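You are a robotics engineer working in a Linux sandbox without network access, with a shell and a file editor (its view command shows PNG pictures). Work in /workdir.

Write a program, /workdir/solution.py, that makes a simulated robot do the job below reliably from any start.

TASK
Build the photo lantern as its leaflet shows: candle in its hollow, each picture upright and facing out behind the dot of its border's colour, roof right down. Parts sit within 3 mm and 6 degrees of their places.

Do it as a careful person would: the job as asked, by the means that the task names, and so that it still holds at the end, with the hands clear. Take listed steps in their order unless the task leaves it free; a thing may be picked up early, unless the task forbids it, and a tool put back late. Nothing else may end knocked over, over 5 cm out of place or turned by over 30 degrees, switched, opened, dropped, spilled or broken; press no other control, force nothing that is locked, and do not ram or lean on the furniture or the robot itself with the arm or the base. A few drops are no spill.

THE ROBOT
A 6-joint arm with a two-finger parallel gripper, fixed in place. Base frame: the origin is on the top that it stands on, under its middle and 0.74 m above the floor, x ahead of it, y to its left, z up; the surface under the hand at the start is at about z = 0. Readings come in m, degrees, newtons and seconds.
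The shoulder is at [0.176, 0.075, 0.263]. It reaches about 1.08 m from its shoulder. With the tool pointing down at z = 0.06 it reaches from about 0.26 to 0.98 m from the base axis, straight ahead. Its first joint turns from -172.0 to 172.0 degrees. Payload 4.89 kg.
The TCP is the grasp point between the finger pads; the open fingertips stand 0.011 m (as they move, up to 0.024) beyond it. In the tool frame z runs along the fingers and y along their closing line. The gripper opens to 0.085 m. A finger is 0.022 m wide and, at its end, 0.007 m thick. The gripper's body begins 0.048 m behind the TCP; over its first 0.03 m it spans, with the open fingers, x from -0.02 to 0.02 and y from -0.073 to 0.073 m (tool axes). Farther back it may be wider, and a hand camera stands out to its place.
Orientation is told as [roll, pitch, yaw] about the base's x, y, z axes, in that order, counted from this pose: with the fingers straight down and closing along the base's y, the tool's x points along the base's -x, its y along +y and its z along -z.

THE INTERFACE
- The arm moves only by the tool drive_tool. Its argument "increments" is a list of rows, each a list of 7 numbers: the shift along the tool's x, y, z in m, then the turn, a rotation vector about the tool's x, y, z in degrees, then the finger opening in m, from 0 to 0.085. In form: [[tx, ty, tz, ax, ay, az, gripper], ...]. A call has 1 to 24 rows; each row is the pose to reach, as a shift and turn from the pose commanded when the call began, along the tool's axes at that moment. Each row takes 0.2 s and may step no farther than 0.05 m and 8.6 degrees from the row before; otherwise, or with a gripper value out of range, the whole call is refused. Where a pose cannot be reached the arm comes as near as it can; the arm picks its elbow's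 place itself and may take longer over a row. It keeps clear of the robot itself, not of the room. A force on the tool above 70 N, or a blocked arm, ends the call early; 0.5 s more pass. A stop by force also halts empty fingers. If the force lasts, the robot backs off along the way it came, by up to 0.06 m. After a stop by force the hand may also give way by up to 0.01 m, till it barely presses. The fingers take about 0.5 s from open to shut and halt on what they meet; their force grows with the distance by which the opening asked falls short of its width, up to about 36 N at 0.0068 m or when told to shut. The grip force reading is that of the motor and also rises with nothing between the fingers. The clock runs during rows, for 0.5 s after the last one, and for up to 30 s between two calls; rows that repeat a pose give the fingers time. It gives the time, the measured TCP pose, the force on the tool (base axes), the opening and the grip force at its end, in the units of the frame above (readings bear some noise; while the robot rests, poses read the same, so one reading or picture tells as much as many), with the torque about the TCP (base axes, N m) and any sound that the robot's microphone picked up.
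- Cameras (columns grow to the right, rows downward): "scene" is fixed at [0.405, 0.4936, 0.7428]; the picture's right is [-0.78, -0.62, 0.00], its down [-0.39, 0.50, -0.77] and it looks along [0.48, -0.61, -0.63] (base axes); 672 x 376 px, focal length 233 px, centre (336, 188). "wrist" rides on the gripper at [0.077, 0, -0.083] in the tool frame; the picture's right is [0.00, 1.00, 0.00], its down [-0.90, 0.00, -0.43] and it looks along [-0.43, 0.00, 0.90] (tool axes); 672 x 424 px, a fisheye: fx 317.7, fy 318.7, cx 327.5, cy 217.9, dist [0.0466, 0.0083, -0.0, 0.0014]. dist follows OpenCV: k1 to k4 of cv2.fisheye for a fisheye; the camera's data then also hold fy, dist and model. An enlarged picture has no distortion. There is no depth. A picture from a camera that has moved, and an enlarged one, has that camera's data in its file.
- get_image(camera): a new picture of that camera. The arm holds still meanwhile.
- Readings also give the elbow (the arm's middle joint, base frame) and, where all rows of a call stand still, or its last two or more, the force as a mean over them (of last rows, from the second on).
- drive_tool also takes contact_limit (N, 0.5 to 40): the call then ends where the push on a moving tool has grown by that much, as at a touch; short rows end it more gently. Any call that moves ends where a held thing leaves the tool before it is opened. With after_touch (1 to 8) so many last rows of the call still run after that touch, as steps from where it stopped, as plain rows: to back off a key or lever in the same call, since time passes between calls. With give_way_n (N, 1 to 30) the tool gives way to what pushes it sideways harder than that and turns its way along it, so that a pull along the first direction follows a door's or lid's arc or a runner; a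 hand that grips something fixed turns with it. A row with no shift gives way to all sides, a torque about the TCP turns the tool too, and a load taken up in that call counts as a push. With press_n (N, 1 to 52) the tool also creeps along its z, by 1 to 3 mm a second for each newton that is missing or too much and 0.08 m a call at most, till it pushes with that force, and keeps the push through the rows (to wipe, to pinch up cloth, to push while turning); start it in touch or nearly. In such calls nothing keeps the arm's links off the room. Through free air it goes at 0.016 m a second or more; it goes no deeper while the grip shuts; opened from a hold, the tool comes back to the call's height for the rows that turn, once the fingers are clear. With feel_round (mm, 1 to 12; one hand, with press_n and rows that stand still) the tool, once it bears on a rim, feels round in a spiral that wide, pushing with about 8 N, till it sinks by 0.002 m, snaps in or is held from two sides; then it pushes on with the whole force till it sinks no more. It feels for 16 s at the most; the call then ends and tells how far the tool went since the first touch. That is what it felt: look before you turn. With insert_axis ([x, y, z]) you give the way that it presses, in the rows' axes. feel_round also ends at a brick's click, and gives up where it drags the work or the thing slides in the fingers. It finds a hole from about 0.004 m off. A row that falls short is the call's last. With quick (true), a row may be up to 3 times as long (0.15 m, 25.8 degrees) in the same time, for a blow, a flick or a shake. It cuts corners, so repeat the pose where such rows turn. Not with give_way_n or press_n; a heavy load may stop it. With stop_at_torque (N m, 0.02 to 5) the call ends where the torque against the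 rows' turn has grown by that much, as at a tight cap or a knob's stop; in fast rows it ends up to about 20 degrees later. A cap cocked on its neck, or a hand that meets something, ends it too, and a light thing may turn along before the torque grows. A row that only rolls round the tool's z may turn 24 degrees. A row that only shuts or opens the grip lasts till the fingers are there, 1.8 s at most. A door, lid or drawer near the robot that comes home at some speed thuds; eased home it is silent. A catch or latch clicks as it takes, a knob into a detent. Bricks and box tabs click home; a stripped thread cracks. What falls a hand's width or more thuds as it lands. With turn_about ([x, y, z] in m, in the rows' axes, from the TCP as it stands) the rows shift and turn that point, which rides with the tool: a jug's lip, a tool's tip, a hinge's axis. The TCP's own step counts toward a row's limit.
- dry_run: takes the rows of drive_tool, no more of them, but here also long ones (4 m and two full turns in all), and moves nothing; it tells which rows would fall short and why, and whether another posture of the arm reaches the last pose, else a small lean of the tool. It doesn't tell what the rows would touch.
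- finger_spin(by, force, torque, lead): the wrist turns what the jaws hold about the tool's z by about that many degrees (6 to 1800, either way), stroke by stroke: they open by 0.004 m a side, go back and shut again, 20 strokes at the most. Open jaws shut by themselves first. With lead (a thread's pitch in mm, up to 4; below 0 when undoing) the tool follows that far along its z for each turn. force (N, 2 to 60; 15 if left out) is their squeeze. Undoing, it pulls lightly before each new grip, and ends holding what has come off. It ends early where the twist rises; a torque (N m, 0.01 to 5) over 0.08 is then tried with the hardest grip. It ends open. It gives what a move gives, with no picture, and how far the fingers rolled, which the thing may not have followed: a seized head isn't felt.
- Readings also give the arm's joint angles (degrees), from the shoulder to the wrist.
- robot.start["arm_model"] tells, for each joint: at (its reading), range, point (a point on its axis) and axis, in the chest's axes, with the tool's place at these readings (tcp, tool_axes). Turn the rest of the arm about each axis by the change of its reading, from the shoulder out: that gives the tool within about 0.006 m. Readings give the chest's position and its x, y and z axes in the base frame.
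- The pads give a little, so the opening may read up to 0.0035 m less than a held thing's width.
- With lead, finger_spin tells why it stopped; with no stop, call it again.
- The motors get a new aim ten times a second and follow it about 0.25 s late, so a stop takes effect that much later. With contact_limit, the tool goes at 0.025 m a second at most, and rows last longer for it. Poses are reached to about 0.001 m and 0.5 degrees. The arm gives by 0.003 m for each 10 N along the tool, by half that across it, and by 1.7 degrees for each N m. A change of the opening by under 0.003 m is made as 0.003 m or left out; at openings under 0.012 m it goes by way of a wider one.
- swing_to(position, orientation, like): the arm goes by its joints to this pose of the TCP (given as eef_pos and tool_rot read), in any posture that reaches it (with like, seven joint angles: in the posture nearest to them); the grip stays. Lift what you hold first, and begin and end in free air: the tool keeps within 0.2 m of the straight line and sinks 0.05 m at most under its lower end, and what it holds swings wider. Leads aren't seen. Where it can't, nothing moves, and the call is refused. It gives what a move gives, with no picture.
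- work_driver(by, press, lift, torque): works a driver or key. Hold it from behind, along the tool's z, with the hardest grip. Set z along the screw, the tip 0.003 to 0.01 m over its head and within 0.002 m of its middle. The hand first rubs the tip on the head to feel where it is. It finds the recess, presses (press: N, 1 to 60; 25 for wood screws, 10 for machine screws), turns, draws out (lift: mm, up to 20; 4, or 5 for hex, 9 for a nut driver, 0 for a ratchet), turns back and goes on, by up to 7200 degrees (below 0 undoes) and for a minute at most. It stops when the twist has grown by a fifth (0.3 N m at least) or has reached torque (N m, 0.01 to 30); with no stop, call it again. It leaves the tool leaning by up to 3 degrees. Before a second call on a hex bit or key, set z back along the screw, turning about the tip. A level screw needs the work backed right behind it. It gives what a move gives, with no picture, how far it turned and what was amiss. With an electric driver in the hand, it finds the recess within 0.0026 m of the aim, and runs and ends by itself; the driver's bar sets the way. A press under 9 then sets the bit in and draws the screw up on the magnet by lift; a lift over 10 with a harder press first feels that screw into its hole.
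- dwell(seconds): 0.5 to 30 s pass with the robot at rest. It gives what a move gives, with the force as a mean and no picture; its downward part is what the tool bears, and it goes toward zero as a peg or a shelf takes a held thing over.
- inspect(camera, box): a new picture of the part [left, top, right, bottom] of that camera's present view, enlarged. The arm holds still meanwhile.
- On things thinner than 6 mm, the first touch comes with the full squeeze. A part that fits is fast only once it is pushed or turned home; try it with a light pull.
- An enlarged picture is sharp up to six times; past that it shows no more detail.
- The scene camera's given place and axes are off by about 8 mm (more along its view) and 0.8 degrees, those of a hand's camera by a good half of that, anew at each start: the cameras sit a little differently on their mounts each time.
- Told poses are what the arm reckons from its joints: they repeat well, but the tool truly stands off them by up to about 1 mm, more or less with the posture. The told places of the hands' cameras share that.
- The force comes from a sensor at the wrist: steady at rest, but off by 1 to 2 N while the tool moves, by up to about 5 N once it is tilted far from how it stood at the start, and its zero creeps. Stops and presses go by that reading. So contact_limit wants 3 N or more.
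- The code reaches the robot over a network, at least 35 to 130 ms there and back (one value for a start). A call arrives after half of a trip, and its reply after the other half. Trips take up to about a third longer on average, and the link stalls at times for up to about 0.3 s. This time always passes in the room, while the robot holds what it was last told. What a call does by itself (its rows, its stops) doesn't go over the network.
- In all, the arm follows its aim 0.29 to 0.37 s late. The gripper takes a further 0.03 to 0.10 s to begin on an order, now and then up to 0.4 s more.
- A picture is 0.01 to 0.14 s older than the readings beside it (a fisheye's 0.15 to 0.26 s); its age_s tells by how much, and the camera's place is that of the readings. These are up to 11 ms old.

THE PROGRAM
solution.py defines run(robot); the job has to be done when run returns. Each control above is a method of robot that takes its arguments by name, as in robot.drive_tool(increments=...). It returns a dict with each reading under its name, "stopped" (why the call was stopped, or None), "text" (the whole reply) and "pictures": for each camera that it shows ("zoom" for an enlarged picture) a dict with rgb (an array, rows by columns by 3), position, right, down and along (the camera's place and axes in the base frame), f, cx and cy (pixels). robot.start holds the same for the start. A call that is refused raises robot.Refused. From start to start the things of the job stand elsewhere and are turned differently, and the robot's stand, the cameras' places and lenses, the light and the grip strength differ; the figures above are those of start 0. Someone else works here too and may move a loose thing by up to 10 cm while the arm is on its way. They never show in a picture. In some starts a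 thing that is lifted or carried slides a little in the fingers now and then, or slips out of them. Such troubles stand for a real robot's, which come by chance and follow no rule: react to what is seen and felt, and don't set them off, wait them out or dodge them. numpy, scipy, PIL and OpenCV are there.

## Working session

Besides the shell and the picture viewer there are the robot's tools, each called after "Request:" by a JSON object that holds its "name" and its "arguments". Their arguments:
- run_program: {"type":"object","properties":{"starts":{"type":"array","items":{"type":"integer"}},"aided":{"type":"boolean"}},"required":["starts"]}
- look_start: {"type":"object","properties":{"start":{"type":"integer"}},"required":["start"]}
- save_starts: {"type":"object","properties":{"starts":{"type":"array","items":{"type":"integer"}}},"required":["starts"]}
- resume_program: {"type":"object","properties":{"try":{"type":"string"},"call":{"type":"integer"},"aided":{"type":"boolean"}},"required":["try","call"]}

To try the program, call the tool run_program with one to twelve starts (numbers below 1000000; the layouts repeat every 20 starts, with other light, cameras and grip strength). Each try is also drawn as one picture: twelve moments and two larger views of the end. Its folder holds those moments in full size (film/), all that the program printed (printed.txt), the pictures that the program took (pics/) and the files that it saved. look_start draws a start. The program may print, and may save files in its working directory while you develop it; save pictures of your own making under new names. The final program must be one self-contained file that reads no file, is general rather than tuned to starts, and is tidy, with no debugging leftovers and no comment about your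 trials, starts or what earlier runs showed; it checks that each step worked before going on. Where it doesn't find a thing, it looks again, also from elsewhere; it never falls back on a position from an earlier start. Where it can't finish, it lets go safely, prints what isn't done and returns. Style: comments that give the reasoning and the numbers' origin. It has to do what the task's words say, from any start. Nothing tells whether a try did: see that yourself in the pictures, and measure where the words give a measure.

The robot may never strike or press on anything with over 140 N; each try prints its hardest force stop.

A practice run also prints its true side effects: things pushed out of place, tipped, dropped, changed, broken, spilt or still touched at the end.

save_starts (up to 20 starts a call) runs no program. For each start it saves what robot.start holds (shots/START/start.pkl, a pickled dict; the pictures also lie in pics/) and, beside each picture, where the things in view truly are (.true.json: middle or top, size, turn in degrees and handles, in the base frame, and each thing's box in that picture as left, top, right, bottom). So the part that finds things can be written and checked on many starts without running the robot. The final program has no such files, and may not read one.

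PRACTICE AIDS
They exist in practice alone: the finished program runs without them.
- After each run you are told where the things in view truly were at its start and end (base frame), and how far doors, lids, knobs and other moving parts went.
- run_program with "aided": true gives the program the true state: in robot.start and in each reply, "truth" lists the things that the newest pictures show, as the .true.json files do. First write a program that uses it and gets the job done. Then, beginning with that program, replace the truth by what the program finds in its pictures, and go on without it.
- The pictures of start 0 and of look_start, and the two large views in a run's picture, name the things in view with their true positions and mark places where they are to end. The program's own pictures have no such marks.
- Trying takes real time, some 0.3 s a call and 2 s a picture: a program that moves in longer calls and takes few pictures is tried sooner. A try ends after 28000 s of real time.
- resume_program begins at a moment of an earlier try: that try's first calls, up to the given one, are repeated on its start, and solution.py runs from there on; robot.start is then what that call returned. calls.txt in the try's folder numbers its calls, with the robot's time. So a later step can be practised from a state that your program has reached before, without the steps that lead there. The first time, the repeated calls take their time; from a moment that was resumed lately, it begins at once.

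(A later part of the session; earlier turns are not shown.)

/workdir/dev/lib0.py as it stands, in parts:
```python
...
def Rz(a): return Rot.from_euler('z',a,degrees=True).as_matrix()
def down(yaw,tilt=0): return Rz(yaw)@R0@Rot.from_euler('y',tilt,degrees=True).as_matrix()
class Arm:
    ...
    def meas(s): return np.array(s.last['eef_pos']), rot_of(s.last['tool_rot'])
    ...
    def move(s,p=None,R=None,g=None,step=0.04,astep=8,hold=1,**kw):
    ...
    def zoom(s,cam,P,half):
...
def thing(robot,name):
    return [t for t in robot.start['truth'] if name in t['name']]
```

View /workdir/view/a.png

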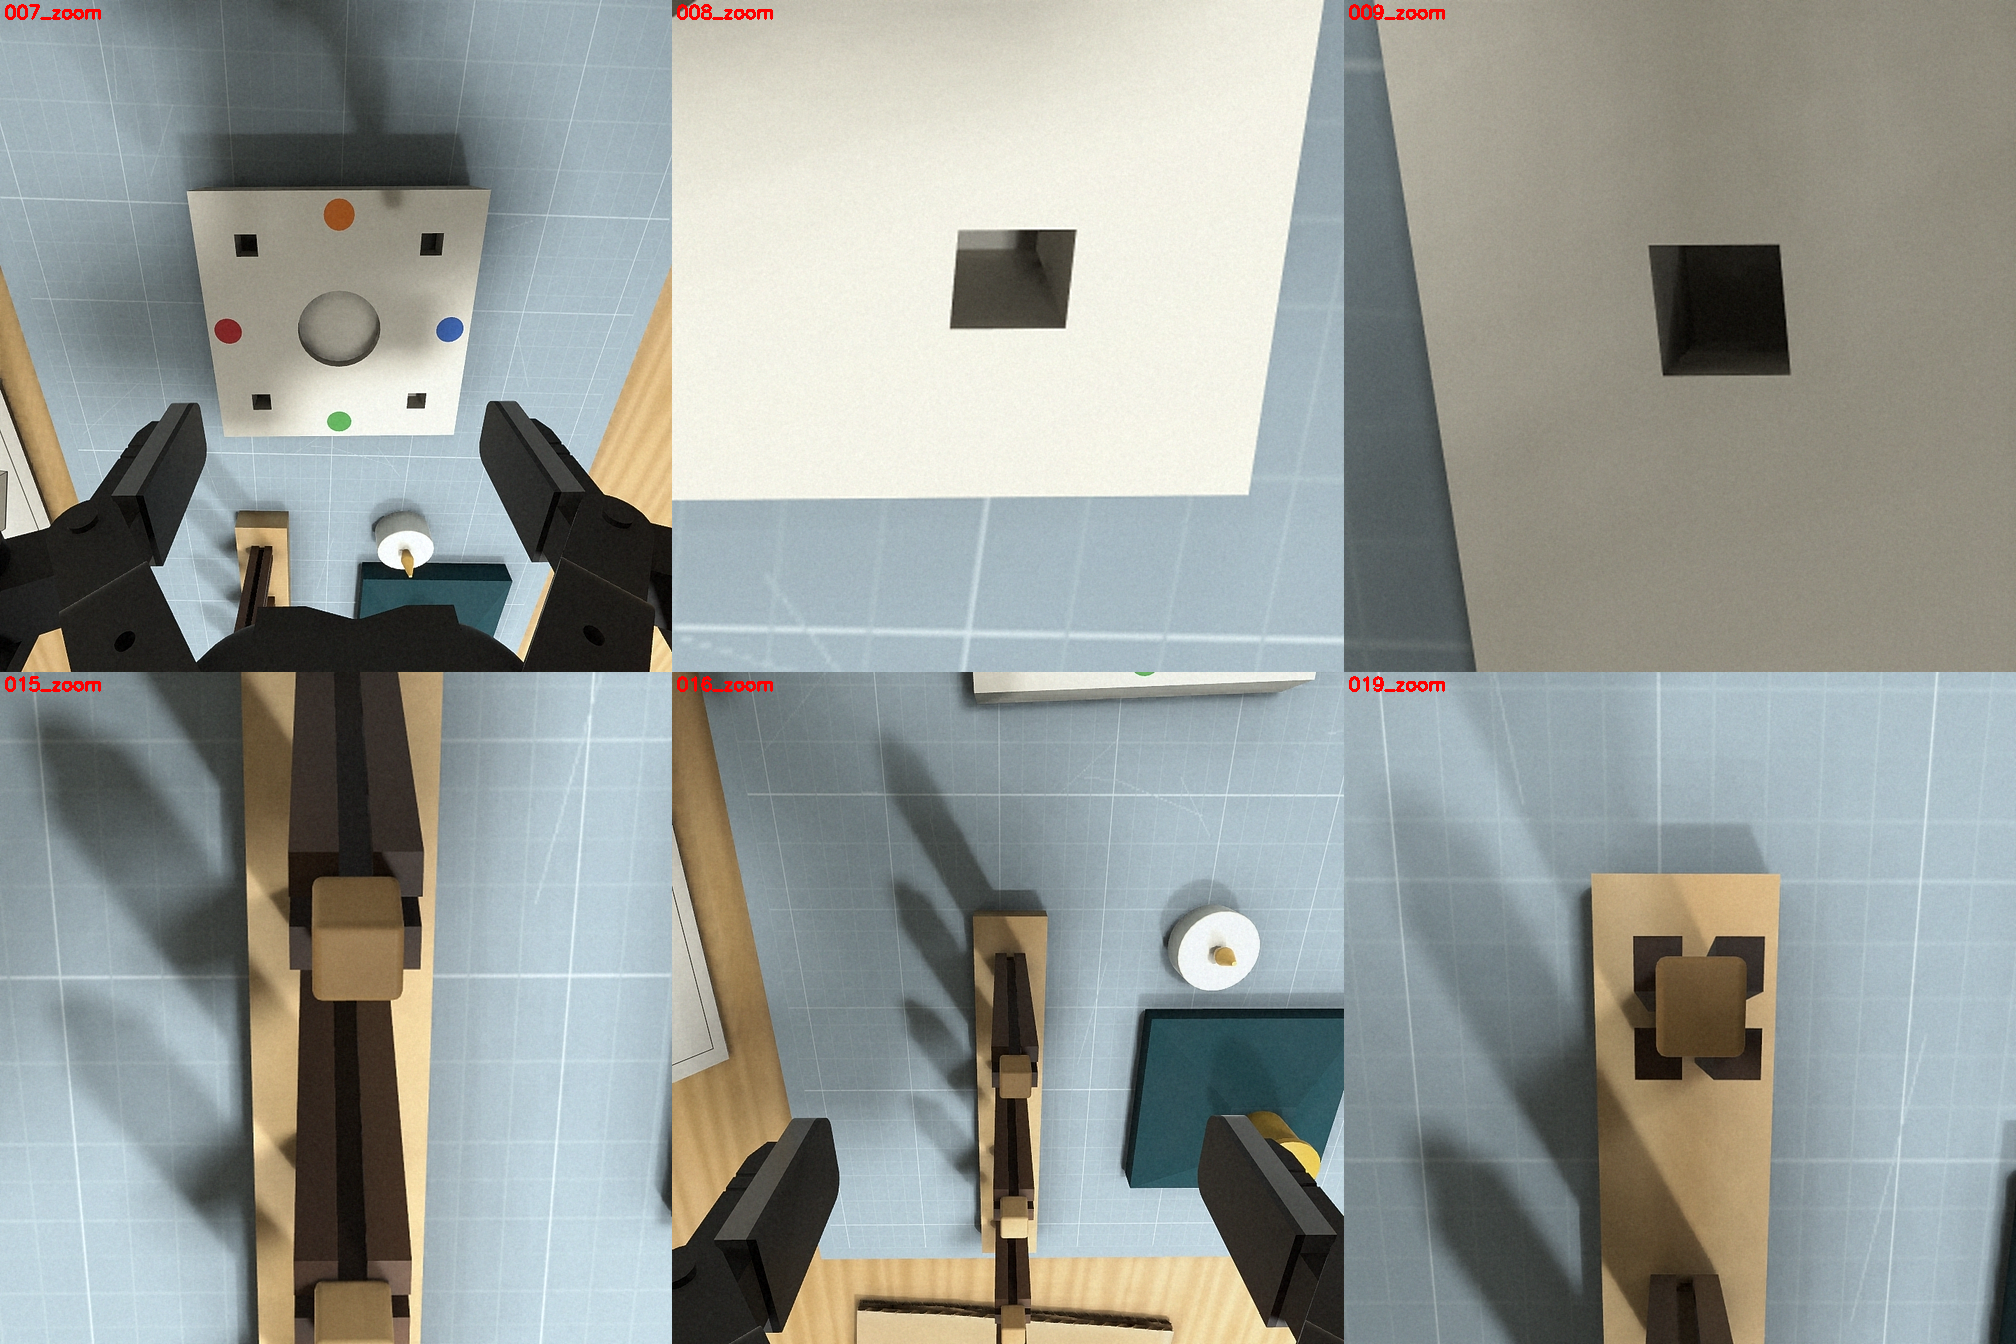

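View /workdir/view/b.png

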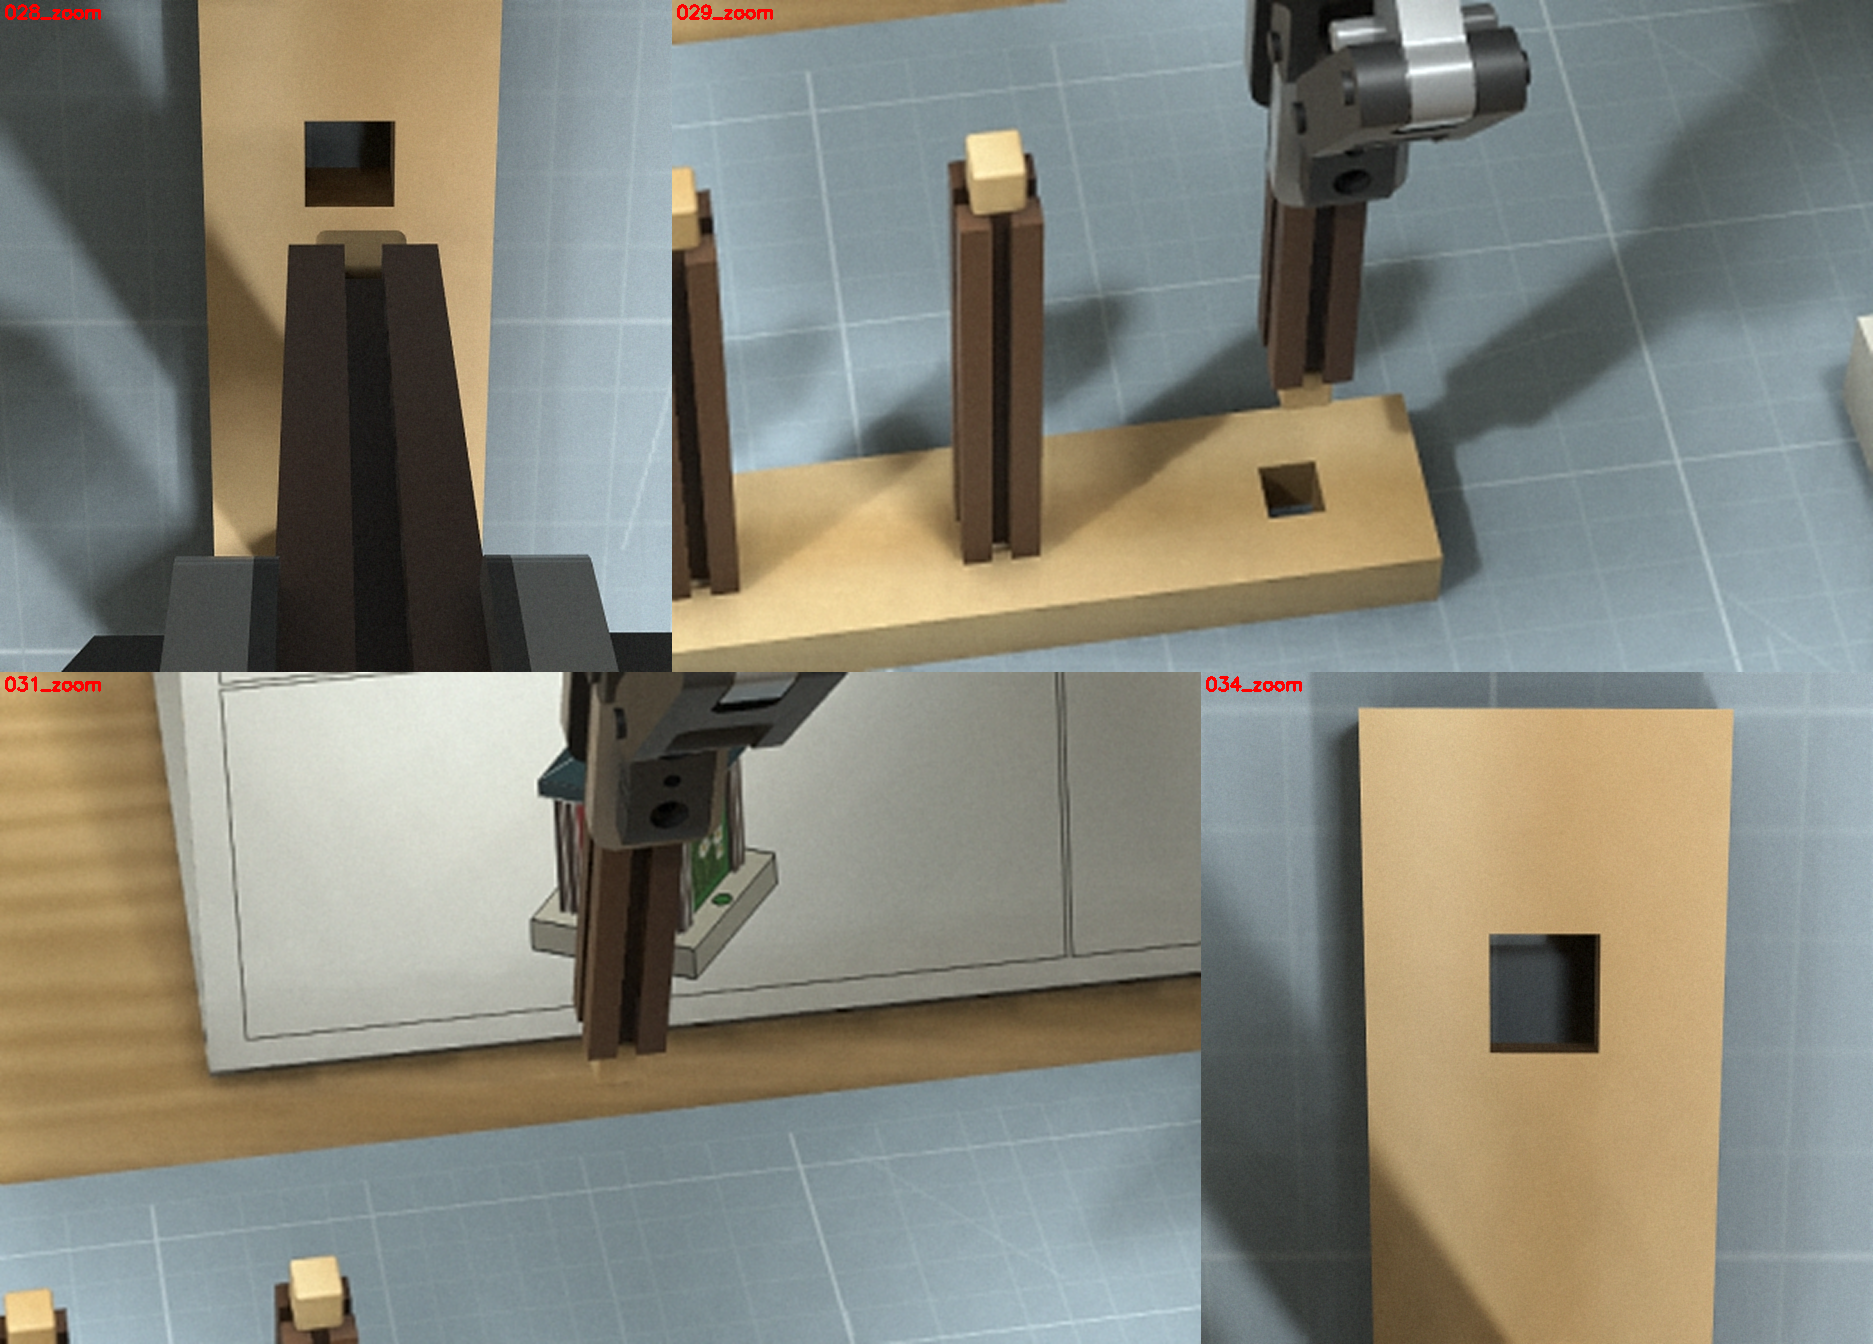

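View /workdir/view/c.png

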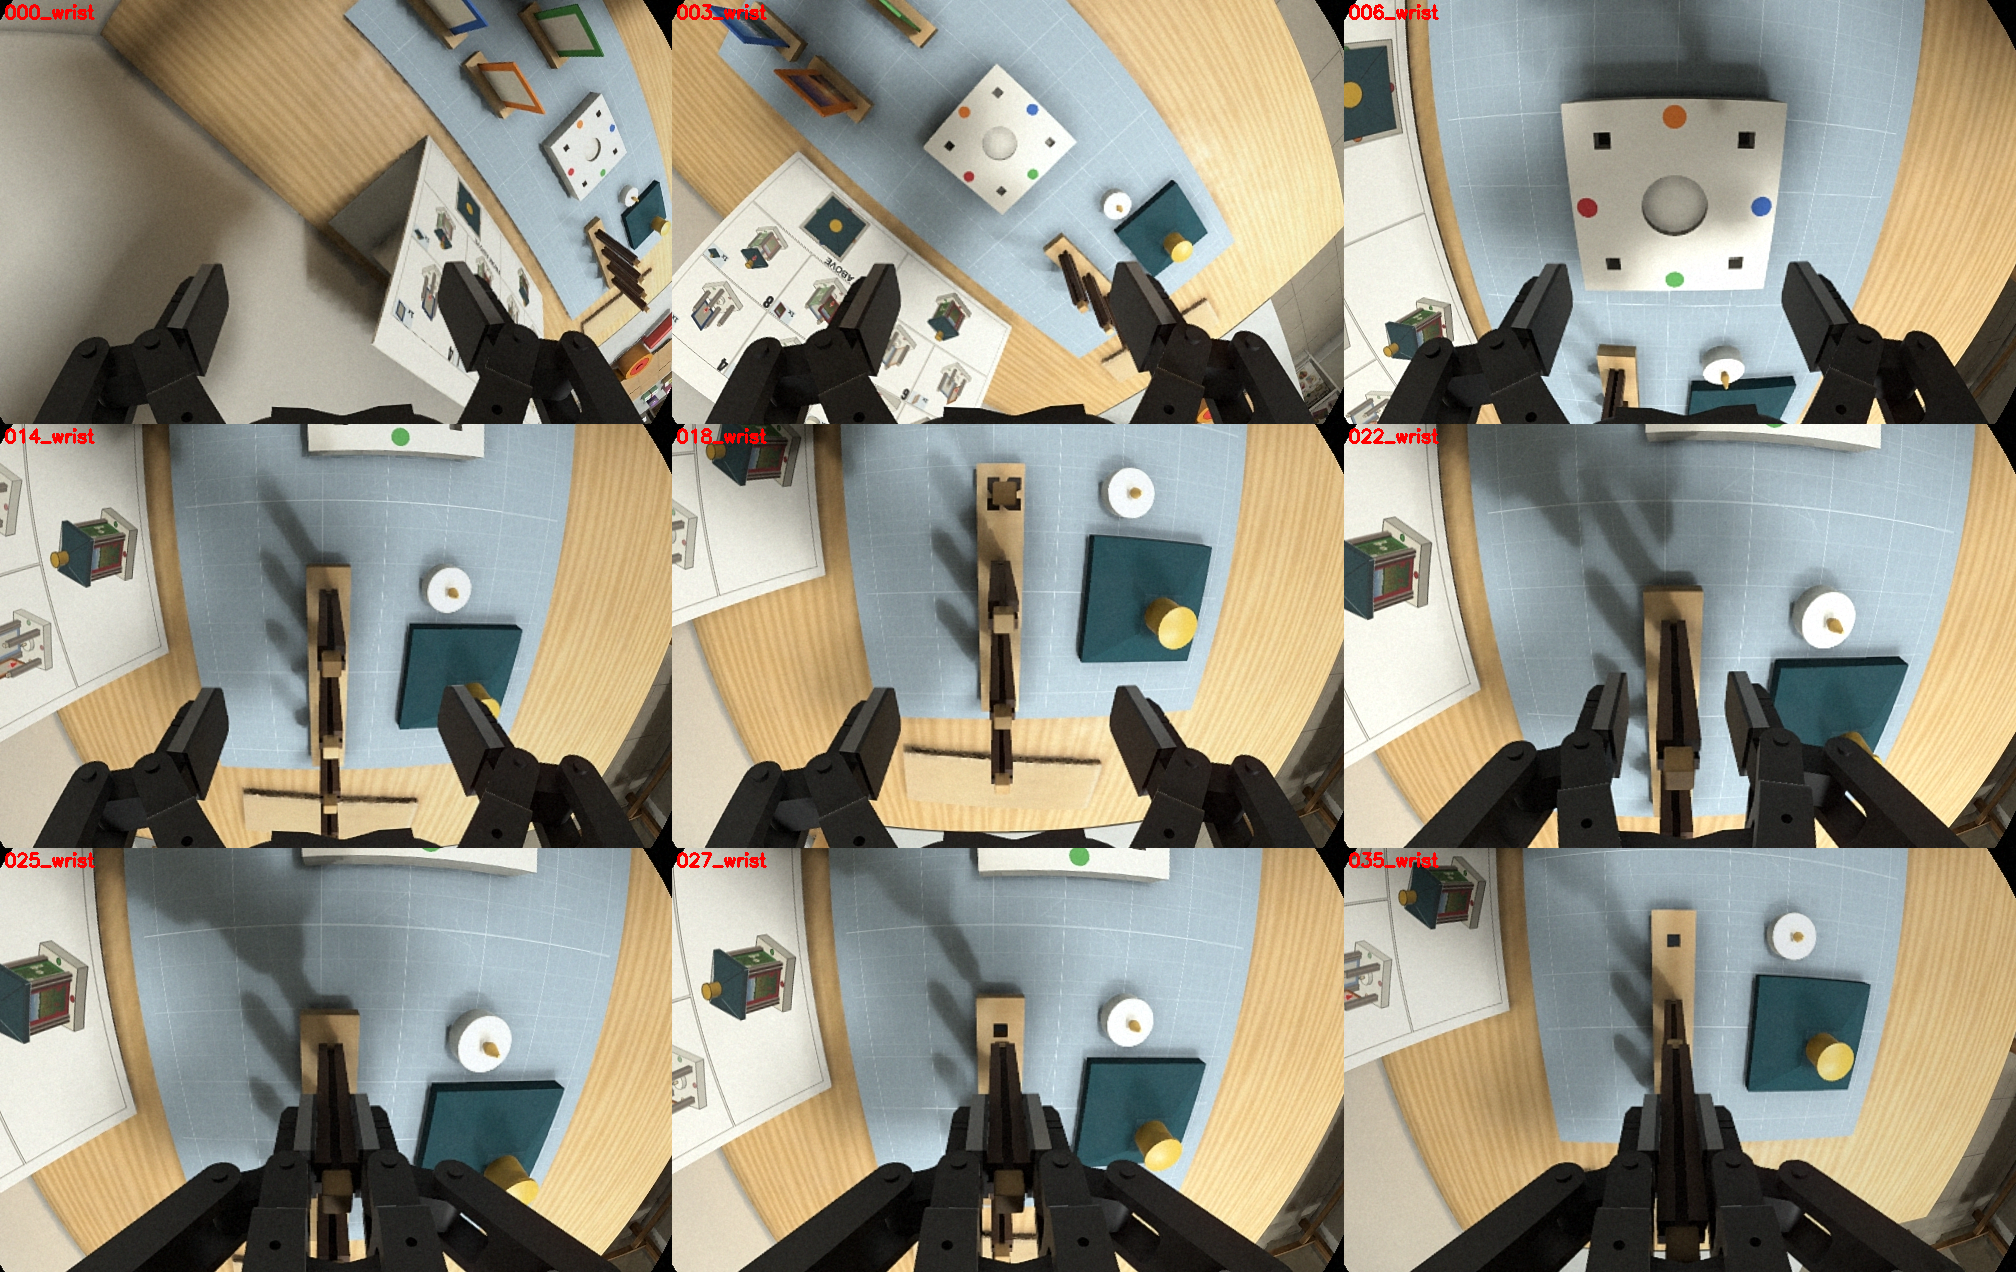

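```bash
cd /workdir; cat > dev/e2.py <<'E'
def run(robot):
    A=Arm(robot); D=[]
    def rec(tag,z):
        D.append(dict(tag=tag,pic=z,read={k:v for k,v in A.last.items() if k not in('pictures',)}))
    A.log=lambda tag='':None
    b=np.array(thing(robot,'lantern base')[0]['centre']); b[2]=0.035
    A.move([0.48,-0.2,0.36])
    A.move([b[0],b[1],0.3])
    for yaw,tilt,h in [(-90,0,.17),(-45,0,.17),(0,0,.17),(45,0,.17),(90,0,.17),(135,0,.17),(90,20,.17),(90,-25,.17),(45,-25,.17),(45,20,.17),(45,0,.1),(45,0,.25),(45,0,.35)]:
        A.move([b[0],b[1],h],down(yaw,tilt),hold=3)
        rec('base',A.zoom('wrist',b,0.055))
    for dx,dy in [(.1,0),(-.1,0),(0,.1),(0,-.1)]:
        A.move([b[0]+dx,b[1]+dy,0.25],down(45),hold=3)
        rec('base',A.zoom('wrist',b,0.055))
    A.move([b[0],b[1],0.2],down(47))
    A.move([b[0],b[1],0.07],down(47),hold=3)
    rec('hollow',A.zoom('wrist',b,0.02))
    del A.log
    print('small moves')
    for d in [(.0002,0,0),(.0002,0,0),(.0002,0,0),(-.0002,0,0),(-.0002,0,0),(0,.0003,0),(0,.0003,0),(0,-.0003,0),(0,0,.0005),(0,0,-.0005)]:
        A.move(A.p+d,hold=2)
    A.move(hold=5)
    for a in [.2,.2,-.2]: A.move(R=Rz(a)@A.R,hold=2)
    A.log=lambda tag='':None
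    A.move([b[0],b[1],0.22])
    P=np.array(thing(robot,'sunset')[0]['centre'])
    A.move([P[0],P[1],0.22],down(45))
    A.move([P[0],P[1],0.15],down(45),hold=3)
    rec('pane',A.zoom('wrist',P,0.05))
    rec('pane',A.zoom('wrist',P+[0,0,.05],0.03))
    A.move([P[0],P[1],0.15],down(-45),hold=3)
    rec('pane',A.zoom('wrist',P,0.05))
    A.move([P[0],P[1],0.22])
    P=np.array(thing(robot,'candle')[0]['centre'])
    A.move([P[0],P[1],0.22],down(45))
    A.move([P[0],P[1],0.12],hold=3)
    rec('candle',A.zoom('wrist',P,0.025))
    P=np.array(thing(robot,'roof')[0]['centre'])
    A.move([P[0],P[1],0.15],hold=3)
    rec('roof',A.zoom('wrist',P,0.06))
    A.move([P[0],P[1],0.075],g=0.06,step=0.02)
    del A.log
    A.move(g=0,hold=4)
    rec('roof',robot.get_image(camera='wrist')['pictures']['wrist'])
    A.move([P[0],P[1],0.3],step=0.02)
    A.move([P[0]-.05,P[1]-.0,0.45],down(-60,0))
    cam=np.array(robot.start['pictures']['scene']['position'])
    A.move(R=down(-60,80),astep=4)
    rec('roofunder',A.zoom('scene',A.p+A.R[:,2]*0.05,0.07))
    A.move(R=down(-60,110),astep=4)
    rec('roofunder',A.zoom('scene',A.p+A.R[:,2]*0.05,0.07))
    rec('up',robot.get_image(camera='wrist')['pictures']['wrist'])
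    pickle.dump(D,open('data.pkl','wb'))
E
sed -i "s/z=r\['pictures'\]\['zoom'\]; print('zoom'.*/z=r['pictures']['zoom']; s.last=r/" dev/lib0.py
python3 -c "
exec(open('dev/lib0.py').read())
print(down(-60,80)[:,2], down(-60,110)[:,2])"
cat dev/lib0.py dev/e2.py > solution.py
```

```text
[-0.49240388  0.85286853 -0.17364818] [-0.46984631  0.81379768  0.34202014]
```

Request:
{"name": "run_program", "arguments": {"starts": [0], "aided": true}}

```text
start 0: the program crashed; ended at 73 s after 57 calls; force stops 0; side effects: none; picture: runs/005_start0/film.png
truly, at the start (base frame, m): plaster lantern base middle [0.48, 0.009, 0.022], turned 47.0 degrees; battery candle middle [0.56, 0.161, 0.027], turned -50.0 degrees; grooved post middle [0.749, 0.213, 0.073], turned -135.0 degrees; grooved post middle [0.711, 0.175, 0.073], turned -135.0 degrees; grooved post middle [0.672, 0.136, 0.073], turned -135.0 degrees; grooved post middle [0.634, 0.098, 0.073], turned -135.0 degrees; lake pane middle [0.323, -0.268, 0.058], turned -135.0 degrees; sunset pane middle [0.408, -0.183, 0.058], turned -135.0 degrees; daisy pane middle [0.326, -0.101, 0.058], turned -135.0 degrees; poppy pane middle [0.241, -0.186, 0.058], turned -135.0 degrees; lantern roof middle [0.603, 0.244, 0.043], turned -135.0 degrees; photo lantern leaflet middle [0.701, -0.186, 0.133], turned -136.0 degrees
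truly, at the end (base frame, m): plaster lantern base middle [0.48, 0.009, 0.022], turned 47.0 degrees; battery candle middle [0.56, 0.161, 0.027], turned -50.0 degrees; grooved post middle [0.749, 0.213, 0.073], turned -135.0 degrees; grooved post middle [0.711, 0.175, 0.073], turned -135.0 degrees; grooved post middle [0.672, 0.136, 0.073], turned -135.0 degrees; grooved post middle [0.634, 0.098, 0.073], turned -135.0 degrees; lake pane middle [0.323, -0.268, 0.058], turned -135.0 degrees; sunset pane middle [0.408, -0.183, 0.058], turned -135.0 degrees; daisy pane middle [0.326, -0.101, 0.058], turned -135.0 degrees; poppy pane middle [0.241, -0.186, 0.058], turned -135.0 degrees; lantern roof middle [0.603, 0.244, 0.043], turned -135.0 degrees; photo lantern project board middle [0.479, 0.007, 0.013], turned -135.0 degrees; photo lantern leaflet middle [0.701, -0.186, 0.133], turned -136.0 degrees
 -0.2] [0.14 0.   0.  ] F [-0.7, -0.3, 0.2] T [0.02, -0.07, 0.02] g 0.0852 0.1 stop None J [-17.5, 18.1, 0.0, 136.8, 154.9, 89.8, -64.5]
move t=58.1 pos [0.4802, 0.0085, 0.0698] rot [0.1, -0.1, 47.0] err [ 0.  -1.1 -0.2] [0.14 0.   0.  ] F [-0.5, -0.4, 0.3] T [0.03, -0.04, 0.03] g 0.0852 0.1 stop None J [-17.5, 18.1, 0.0, 136.8, 154.9, 89.8, -64.5]
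move t=59.3 pos [0.4802, 0.0085, 0.0698] rot [0.1, -0.1, 47.0] err [ 0.  -0.8 -0.2] [0.14 0.   0.  ] F [-0.8, -0.4, 0.3] T [0.04, -0.08, 0.03] g 0.0852 0.1 stop None J [-17.5, 18.1, 0.0, 136.8, 154.9, 89.8, -64.5]
move t=60.6 pos [0.4802, 0.0085, 0.0698] rot [0.1, -0.1, 47.0] err [ 0.  -0.8 -0.7] [0.14 0.   0.  ] F [-0.7, -0.6, 0.3] T [0.07, -0.07, 0.03] g 0.0852 0.1 stop None J [-17.5, 18.1, 0.0, 136.8, 154.9, 89.8, -64.5]
move t=61.8 pos [0.4802, 0.0085, 0.0698] rot [0.1, -0.1, 47.0] err [ 0.  -0.8 -0.2] [0.14 0.   0.  ] F [-0.8, -0.2, 0.1] T [0.01, -0.07, 0.02] g 0.0852 0.1 stop None J [-17.5, 18.1, 0.0, 136.8, 154.9, 89.8, -64.5]
move t=63.7 pos [0.4802, 0.0085, 0.0698] rot [0.1, -0.1, 47.0] err [ 0.  -0.8 -0.2] [0.14 0.   0.  ] F [-0.5, -0.5, -0.1] T [0.05, -0.03, 0.03] g 0.0852 0.0 stop None J [-17.5, 18.1, 0.0, 136.8, 154.9, 89.8, -64.5]
move t=64.9 pos [0.4802, 0.0085, 0.0698] rot [0.1, -0.1, 47.0] err [ 0.  -0.8 -0.2] [ 0.14  0.01 -0.2 ] F [-0.6, -0.5, 0.3] T [0.05, -0.04, 0.02] g 0.0852 0.0 stop None J [-17.5, 18.1, 0.0, 136.8, 154.9, 89.8, -64.5]
move t=66.2 pos [0.4802, 0.0085, 0.0698] rot [0.1, -0.1, 47.5] err [ 0.  -0.8 -0.2] [0.14 0.01 0.1 ] F [-0.4, -0.5, 0.3] T [0.04, -0.03, 0.03] g 0.0852 0.0 stop None J [-17.5, 18.1, 0.0, 136.8, 154.9, 89.8, -65.0]
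move t=67.4 pos [0.4802, 0.0085, 0.0698] rot [0.1, -0.1, 47.5] err [ 0.  -0.8 -0.2] [0.14 0.01 0.3 ] F [0.0, -0.2, 0.0] T [0.0, 0.03, 0.03] g 0.0852 0.0 stop None J [-17.5, 18.1, 0.0, 136.8, 154.9, 89.8, -65.0]
Traceback (most recent call last):
  File "solution.py", line 79, in run
    rec('pane',A.zoom('wrist',P+[0,0,.05],0.03))
               ~~~~~~^^^^^^^^^^^^^^^^^^^^^^^^^^
  File "solution.py", line 34, in zoom
    p,R=s.meas()
        ~~~~~~^^
  File "solution.py", line 13, in meas
    def meas(s): return np.array(s.last['eef_pos']), rot_of(s.last['tool_rot'])
                                 ~~~~~~^^^^^^^^^^^
KeyError: 'eef_pos'
```

```bash
cd /workdir; cut -c1-200 runs/005_start0/printed.txt | head -20; sed -i "s/z=r\['pictures'\]\['zoom'\]; s.last=r/z=r['pictures']['zoom']; z['keys']=list(r)/" dev/lib0.py
python3 - <<'E'
s=open('/workdir/dev/e2.py').read()
a=s.index("    print('small moves')"); b=s.index("    A.log=lambda tag='':None\n    A.move([b[0],b[1],0.22])")
s=s[:a]+'''    A.log=lambda tag='':None
    print('small moves')
    A.move([b[0],b[1],0.14],down(47),hold=3)
    p0=A.p.copy()
    for ax in range(3):
        for k in list(range(0,9))+list(range(7,-9,-1))+list(range(-7,1)):
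            d=np.zeros(3); d[ax]=k*0.0003
            A.move(p0+d,hold=1)
            print(ax,np.round(d*1000,1),np.round((A.meas()[0]-p0)*1000,1),A.last['tool_rot'],A.last['joint angles'])
'''+s[b:]
open('/workdir/dev/e2.py','w').write(s)
E
cat dev/lib0.py dev/e2.py > solution.py
```

```text
small moves
move t=50.5 pos [0.4802, 0.0085, 0.0698] rot [0.1, -0.1, 47.0] err [ 0.  -0.5 -0.2] [0.14 0.   0.  ] F [-0.7, -0.3, 0.8] T [0.02, -0.07, 0.02] g 0.0852 0.1 stop None J [-17.5, 18.1, 0.0, 136.8, 154.9,
move t=51.8 pos [0.4802, 0.0085, 0.0698] rot [0.1, -0.1, 47.0] err [-0.2 -0.5 -0.2] [0.14 0.   0.  ] F [-0.8, -0.2, 0.1] T [0.01, -0.08, 0.02] g 0.0852 0.0 stop None J [-17.5, 18.1, 0.0, 136.8, 154.9,
move t=53.0 pos [0.4802, 0.0085, 0.0698] rot [0.1, -0.1, 47.0] err [-0.4 -0.5 -0.2] [0.14 0.   0.  ] F [-0.6, -0.3, 0.3] T [0.03, -0.04, 0.03] g 0.0852 0.1 stop None J [-17.5, 18.1, 0.0, 136.8, 154.9,
move t=54.3 pos [0.4802, 0.0085, 0.0698] rot [0.1, -0.1, 47.0] err [-0.2 -0.5 -0.2] [0.14 0.   0.  ] F [-0.5, -0.7, 0.0] T [0.08, -0.04, 0.03] g 0.0852 0.0 stop None J [-17.5, 18.1, 0.0, 136.8, 154.9,
move t=55.6 pos [0.4802, 0.0085, 0.0698] rot [0.1, -0.1, 47.0] err [ 0.  -0.5 -0.2] [0.14 0.   0.  ] F [-0.5, -0.6, 0.2] T [0.06, -0.03, 0.03] g 0.0852 0.1 stop None J [-17.5, 18.1, 0.0, 136.8, 154.9,
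move t=56.8 pos [0.4802, 0.0085, 0.0698] rot [0.1, -0.1, 47.0] err [ 0.  -0.8 -0.2] [0.14 0.   0.  ] F [-0.7, -0.3, 0.2] T [0.02, -0.07, 0.02] g 0.0852 0.1 stop None J [-17.5, 18.1, 0.0, 136.8, 154.9,
move t=58.1 pos [0.4802, 0.0085, 0.0698] rot [0.1, -0.1, 47.0] err [ 0.  -1.1 -0.2] [0.14 0.   0.  ] F [-0.5, -0.4, 0.3] T [0.03, -0.04, 0.03] g 0.0852 0.1 stop None J [-17.5, 18.1, 0.0, 136.8, 154.9,
move t=59.3 pos [0.4802, 0.0085, 0.0698] rot [0.1, -0.1, 47.0] err [ 0.  -0.8 -0.2] [0.14 0.   0.  ] F [-0.8, -0.4, 0.3] T [0.04, -0.08, 0.03] g 0.0852 0.1 stop None J [-17.5, 18.1, 0.0, 136.8, 154.9,
move t=60.6 pos [0.4802, 0.0085, 0.0698] rot [0.1, -0.1, 47.0] err [ 0.  -0.8 -0.7] [0.14 0.   0.  ] F [-0.7, -0.6, 0.3] T [0.07, -0.07, 0.03] g 0.0852 0.1 stop None J [-17.5, 18.1, 0.0, 136.8, 154.9,
move t=61.8 pos [0.4802, 0.0085, 0.0698] rot [0.1, -0.1, 47.0] err [ 0.  -0.8 -0.2] [0.14 0.   0.  ] F [-0.8, -0.2, 0.1] T [0.01, -0.07, 0.02] g 0.0852 0.1 stop None J [-17.5, 18.1, 0.0, 136.8, 154.9,
move t=63.7 pos [0.4802, 0.0085, 0.0698] rot [0.1, -0.1, 47.0] err [ 0.  -0.8 -0.2] [0.14 0.   0.  ] F [-0.5, -0.5, -0.1] T [0.05, -0.03, 0.03] g 0.0852 0.0 stop None J [-17.5, 18.1, 0.0, 136.8, 154.9
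move t=64.9 pos [0.4802, 0.0085, 0.0698] rot [0.1, -0.1, 47.0] err [ 0.  -0.8 -0.2] [ 0.14  0.01 -0.2 ] F [-0.6, -0.5, 0.3] T [0.05, -0.04, 0.02] g 0.0852 0.0 stop None J [-17.5, 18.1, 0.0, 136.8, 154
move t=66.2 pos [0.4802, 0.0085, 0.0698] rot [0.1, -0.1, 47.5] err [ 0.  -0.8 -0.2] [0.14 0.01 0.1 ] F [-0.4, -0.5, 0.3] T [0.04, -0.03, 0.03] g 0.0852 0.0 stop None J [-17.5, 18.1, 0.0, 136.8, 154.9,
move t=67.4 pos [0.4802, 0.0085, 0.0698] rot [0.1, -0.1, 47.5] err [ 0.  -0.8 -0.2] [0.14 0.01 0.3 ] F [0.0, -0.2, 0.0] T [0.0, 0.03, 0.03] g 0.0852 0.0 stop None J [-17.5, 18.1, 0.0, 136.8, 154.9, 89
Traceback (most recent call last):
```

Request:
{"name": "run_program", "arguments": {"starts": [0], "aided": true}}

```text
start 0: the program ran to its end; ended at 191 s after 162 calls; force stops 0; side effects: lantern roof is still touched; picture: runs/006_start0/film.png
truly, at the start (base frame, m): plaster lantern base middle [0.48, 0.009, 0.022], turned 47.0 degrees; battery candle middle [0.56, 0.161, 0.027], turned -50.0 degrees; grooved post middle [0.749, 0.213, 0.073], turned -135.0 degrees; grooved post middle [0.711, 0.175, 0.073], turned -135.0 degrees; grooved post middle [0.672, 0.136, 0.073], turned -135.0 degrees; grooved post middle [0.634, 0.098, 0.073], turned -135.0 degrees; lake pane middle [0.323, -0.268, 0.058], turned -135.0 degrees; sunset pane middle [0.408, -0.183, 0.058], turned -135.0 degrees; daisy pane middle [0.326, -0.101, 0.058], turned -135.0 degrees; poppy pane middle [0.241, -0.186, 0.058], turned -135.0 degrees; lantern roof middle [0.603, 0.244, 0.043], turned -135.0 degrees; photo lantern leaflet middle [0.701, -0.186, 0.133], turned -136.0 degrees
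truly, at the end (base frame, m): plaster lantern base middle [0.48, 0.009, 0.022], turned 47.0 degrees; battery candle middle [0.56, 0.161, 0.027], turned -50.0 degrees; grooved post middle [0.749, 0.213, 0.073], turned -135.0 degrees; grooved post middle [0.711, 0.175, 0.073], turned -135.0 degrees; grooved post middle [0.672, 0.136, 0.073], turned -135.0 degrees; grooved post middle [0.634, 0.098, 0.073], turned -135.0 degrees; lake pane middle [0.323, -0.268, 0.058], turned -135.0 degrees; sunset pane middle [0.408, -0.183, 0.058], turned -135.0 degrees; daisy pane middle [0.326, -0.101, 0.058], turned -135.0 degrees; poppy pane middle [0.241, -0.186, 0.058], turned -135.0 degrees; lantern roof middle [0.537, 0.271, 0.461], turned -60.0 degrees
 6.8, 0.0, 134.0, 140.8, 89.9, -64.5]
2 [ 0.   0.  -0.9] [ 0.  -0.4 -0.9] [0.0, -0.1, 47.0] [-17.5, 6.8, 0.0, 134.0, 140.8, 89.9, -64.5]
2 [ 0.   0.  -1.2] [ 0.  -0.4 -0.9] [0.0, -0.1, 47.0] [-17.5, 6.8, 0.0, 134.0, 140.8, 89.9, -64.5]
2 [ 0.   0.  -1.5] [ 0.1 -0.7 -1.9] [0.1, -0.1, 47.0] [-17.5, 7.0, 0.0, 134.0, 141.0, 89.9, -64.5]
2 [ 0.   0.  -1.8] [ 0.1 -0.7 -1.8] [0.0, -0.1, 47.0] [-17.5, 7.0, 0.0, 134.0, 141.0, 89.9, -64.5]
2 [ 0.   0.  -2.1] [ 0.1 -0.7 -1.8] [0.0, -0.1, 47.0] [-17.5, 7.0, 0.0, 134.0, 141.0, 89.9, -64.5]
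2 [ 0.   0.  -2.4] [-0.1 -0.6 -2.9] [0.1, -0.1, 47.0] [-17.5, 7.1, 0.0, 134.1, 141.2, 89.9, -64.5]
2 [ 0.   0.  -2.1] [ 0.  -0.6 -2. ] [0.0, -0.1, 47.0] [-17.5, 7.0, 0.0, 134.1, 141.0, 89.9, -64.5]
2 [ 0.   0.  -1.8] [ 0.  -0.6 -2. ] [0.0, -0.1, 47.0] [-17.5, 7.0, 0.0, 134.1, 141.0, 89.9, -64.5]
2 [ 0.   0.  -1.5] [ 0.  -0.6 -2. ] [0.0, -0.1, 47.0] [-17.5, 7.0, 0.0, 134.1, 141.0, 89.9, -64.5]
2 [ 0.   0.  -1.2] [ 0.1 -0.5 -0.9] [0.0, -0.1, 47.0] [-17.5, 6.8, 0.0, 134.0, 140.8, 89.9, -64.5]
2 [ 0.   0.  -0.9] [ 0.1 -0.5 -1. ] [0.1, -0.1, 47.0] [-17.5, 6.8, 0.0, 134.0, 140.8, 89.9, -64.5]
2 [ 0.   0.  -0.6] [ 0.1 -0.5 -0.9] [0.0, -0.1, 47.0] [-17.5, 6.8, 0.0, 134.0, 140.8, 89.9, -64.5]
2 [ 0.   0.  -0.3] [ 0.1 -0.5 -0.9] [0.0, -0.1, 47.0] [-17.5, 6.8, 0.0, 134.0, 140.8, 89.9, -64.5]
2 [0. 0. 0.] [ 0.2 -0.4  0. ] [0.0, -0.1, 47.0] [-17.5, 6.7, 0.0, 133.9, 140.6, 89.9, -64.5]
move t=176.2 pos [0.6025, 0.2438, 0.0754] rot [0.2, 0.0, 44.9] err [-0.5 -0.2  0.4] [ 0.14  0.14 -0.1 ] F [0.4, -0.4, 0.2] T [0.03, 0.06, -0.02] g 0.0316 35.7 stop None J [11.1, 32.8, 0.0, 107.7, 140.5, 89.8, -33.8]
move t=179.5 pos [0.6024, 0.2438, 0.3001] rot [0.2, 0.0, 44.9] err [-0.6 -0.2  0.1] [ 0.14  0.14 -0.1 ] F [-0.1, 0.0, -0.6] T [0.0, -0.01, -0.01] g 0.0316 35.4 stop None J [11.1, 15.0, 0.0, 94.5, 109.5, 89.8, -33.8]
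move t=183.2 pos [0.5527, 0.2441, 0.4499] rot [0.1, -0.1, -60.0] err [-0.3  0.1 -0.1] [-0.04 -0.14  0.  ] F [-0.2, 0.5, -1.6] T [-0.08, -0.03, 0.0] g 0.0316 36.3 stop None J [12.3, 5.5, 0.0, 83.7, 89.3, 90.0, 72.3]
move t=188.0 pos [0.5526, 0.2438, 0.4498] rot [1.0, 79.9, -59.1] err [-0.4 -0.2 -0.2] [ 0.   -0.2  -0.08] F [1.2, 0.3, -2.3] T [0.12, -0.04, 0.15] g 0.0316 35.9 stop None J [-9.2, 25.5, 0.0, 73.1, 24.3, 40.1, 12.0]
move t=190.5 pos [0.5529, 0.2436, 0.4502] rot [-179.5, 70.0, 120.3] err [-0.1 -0.4  0.2] [-0.09  0.15 -0.17] F [1.1, 0.6, -3.4] T [0.22, -0.06, 0.13] g 0.0316 35.4 stop None J [-8.4, 40.3, 0.0, 69.6, -10.5, 42.4, -23.3]
```

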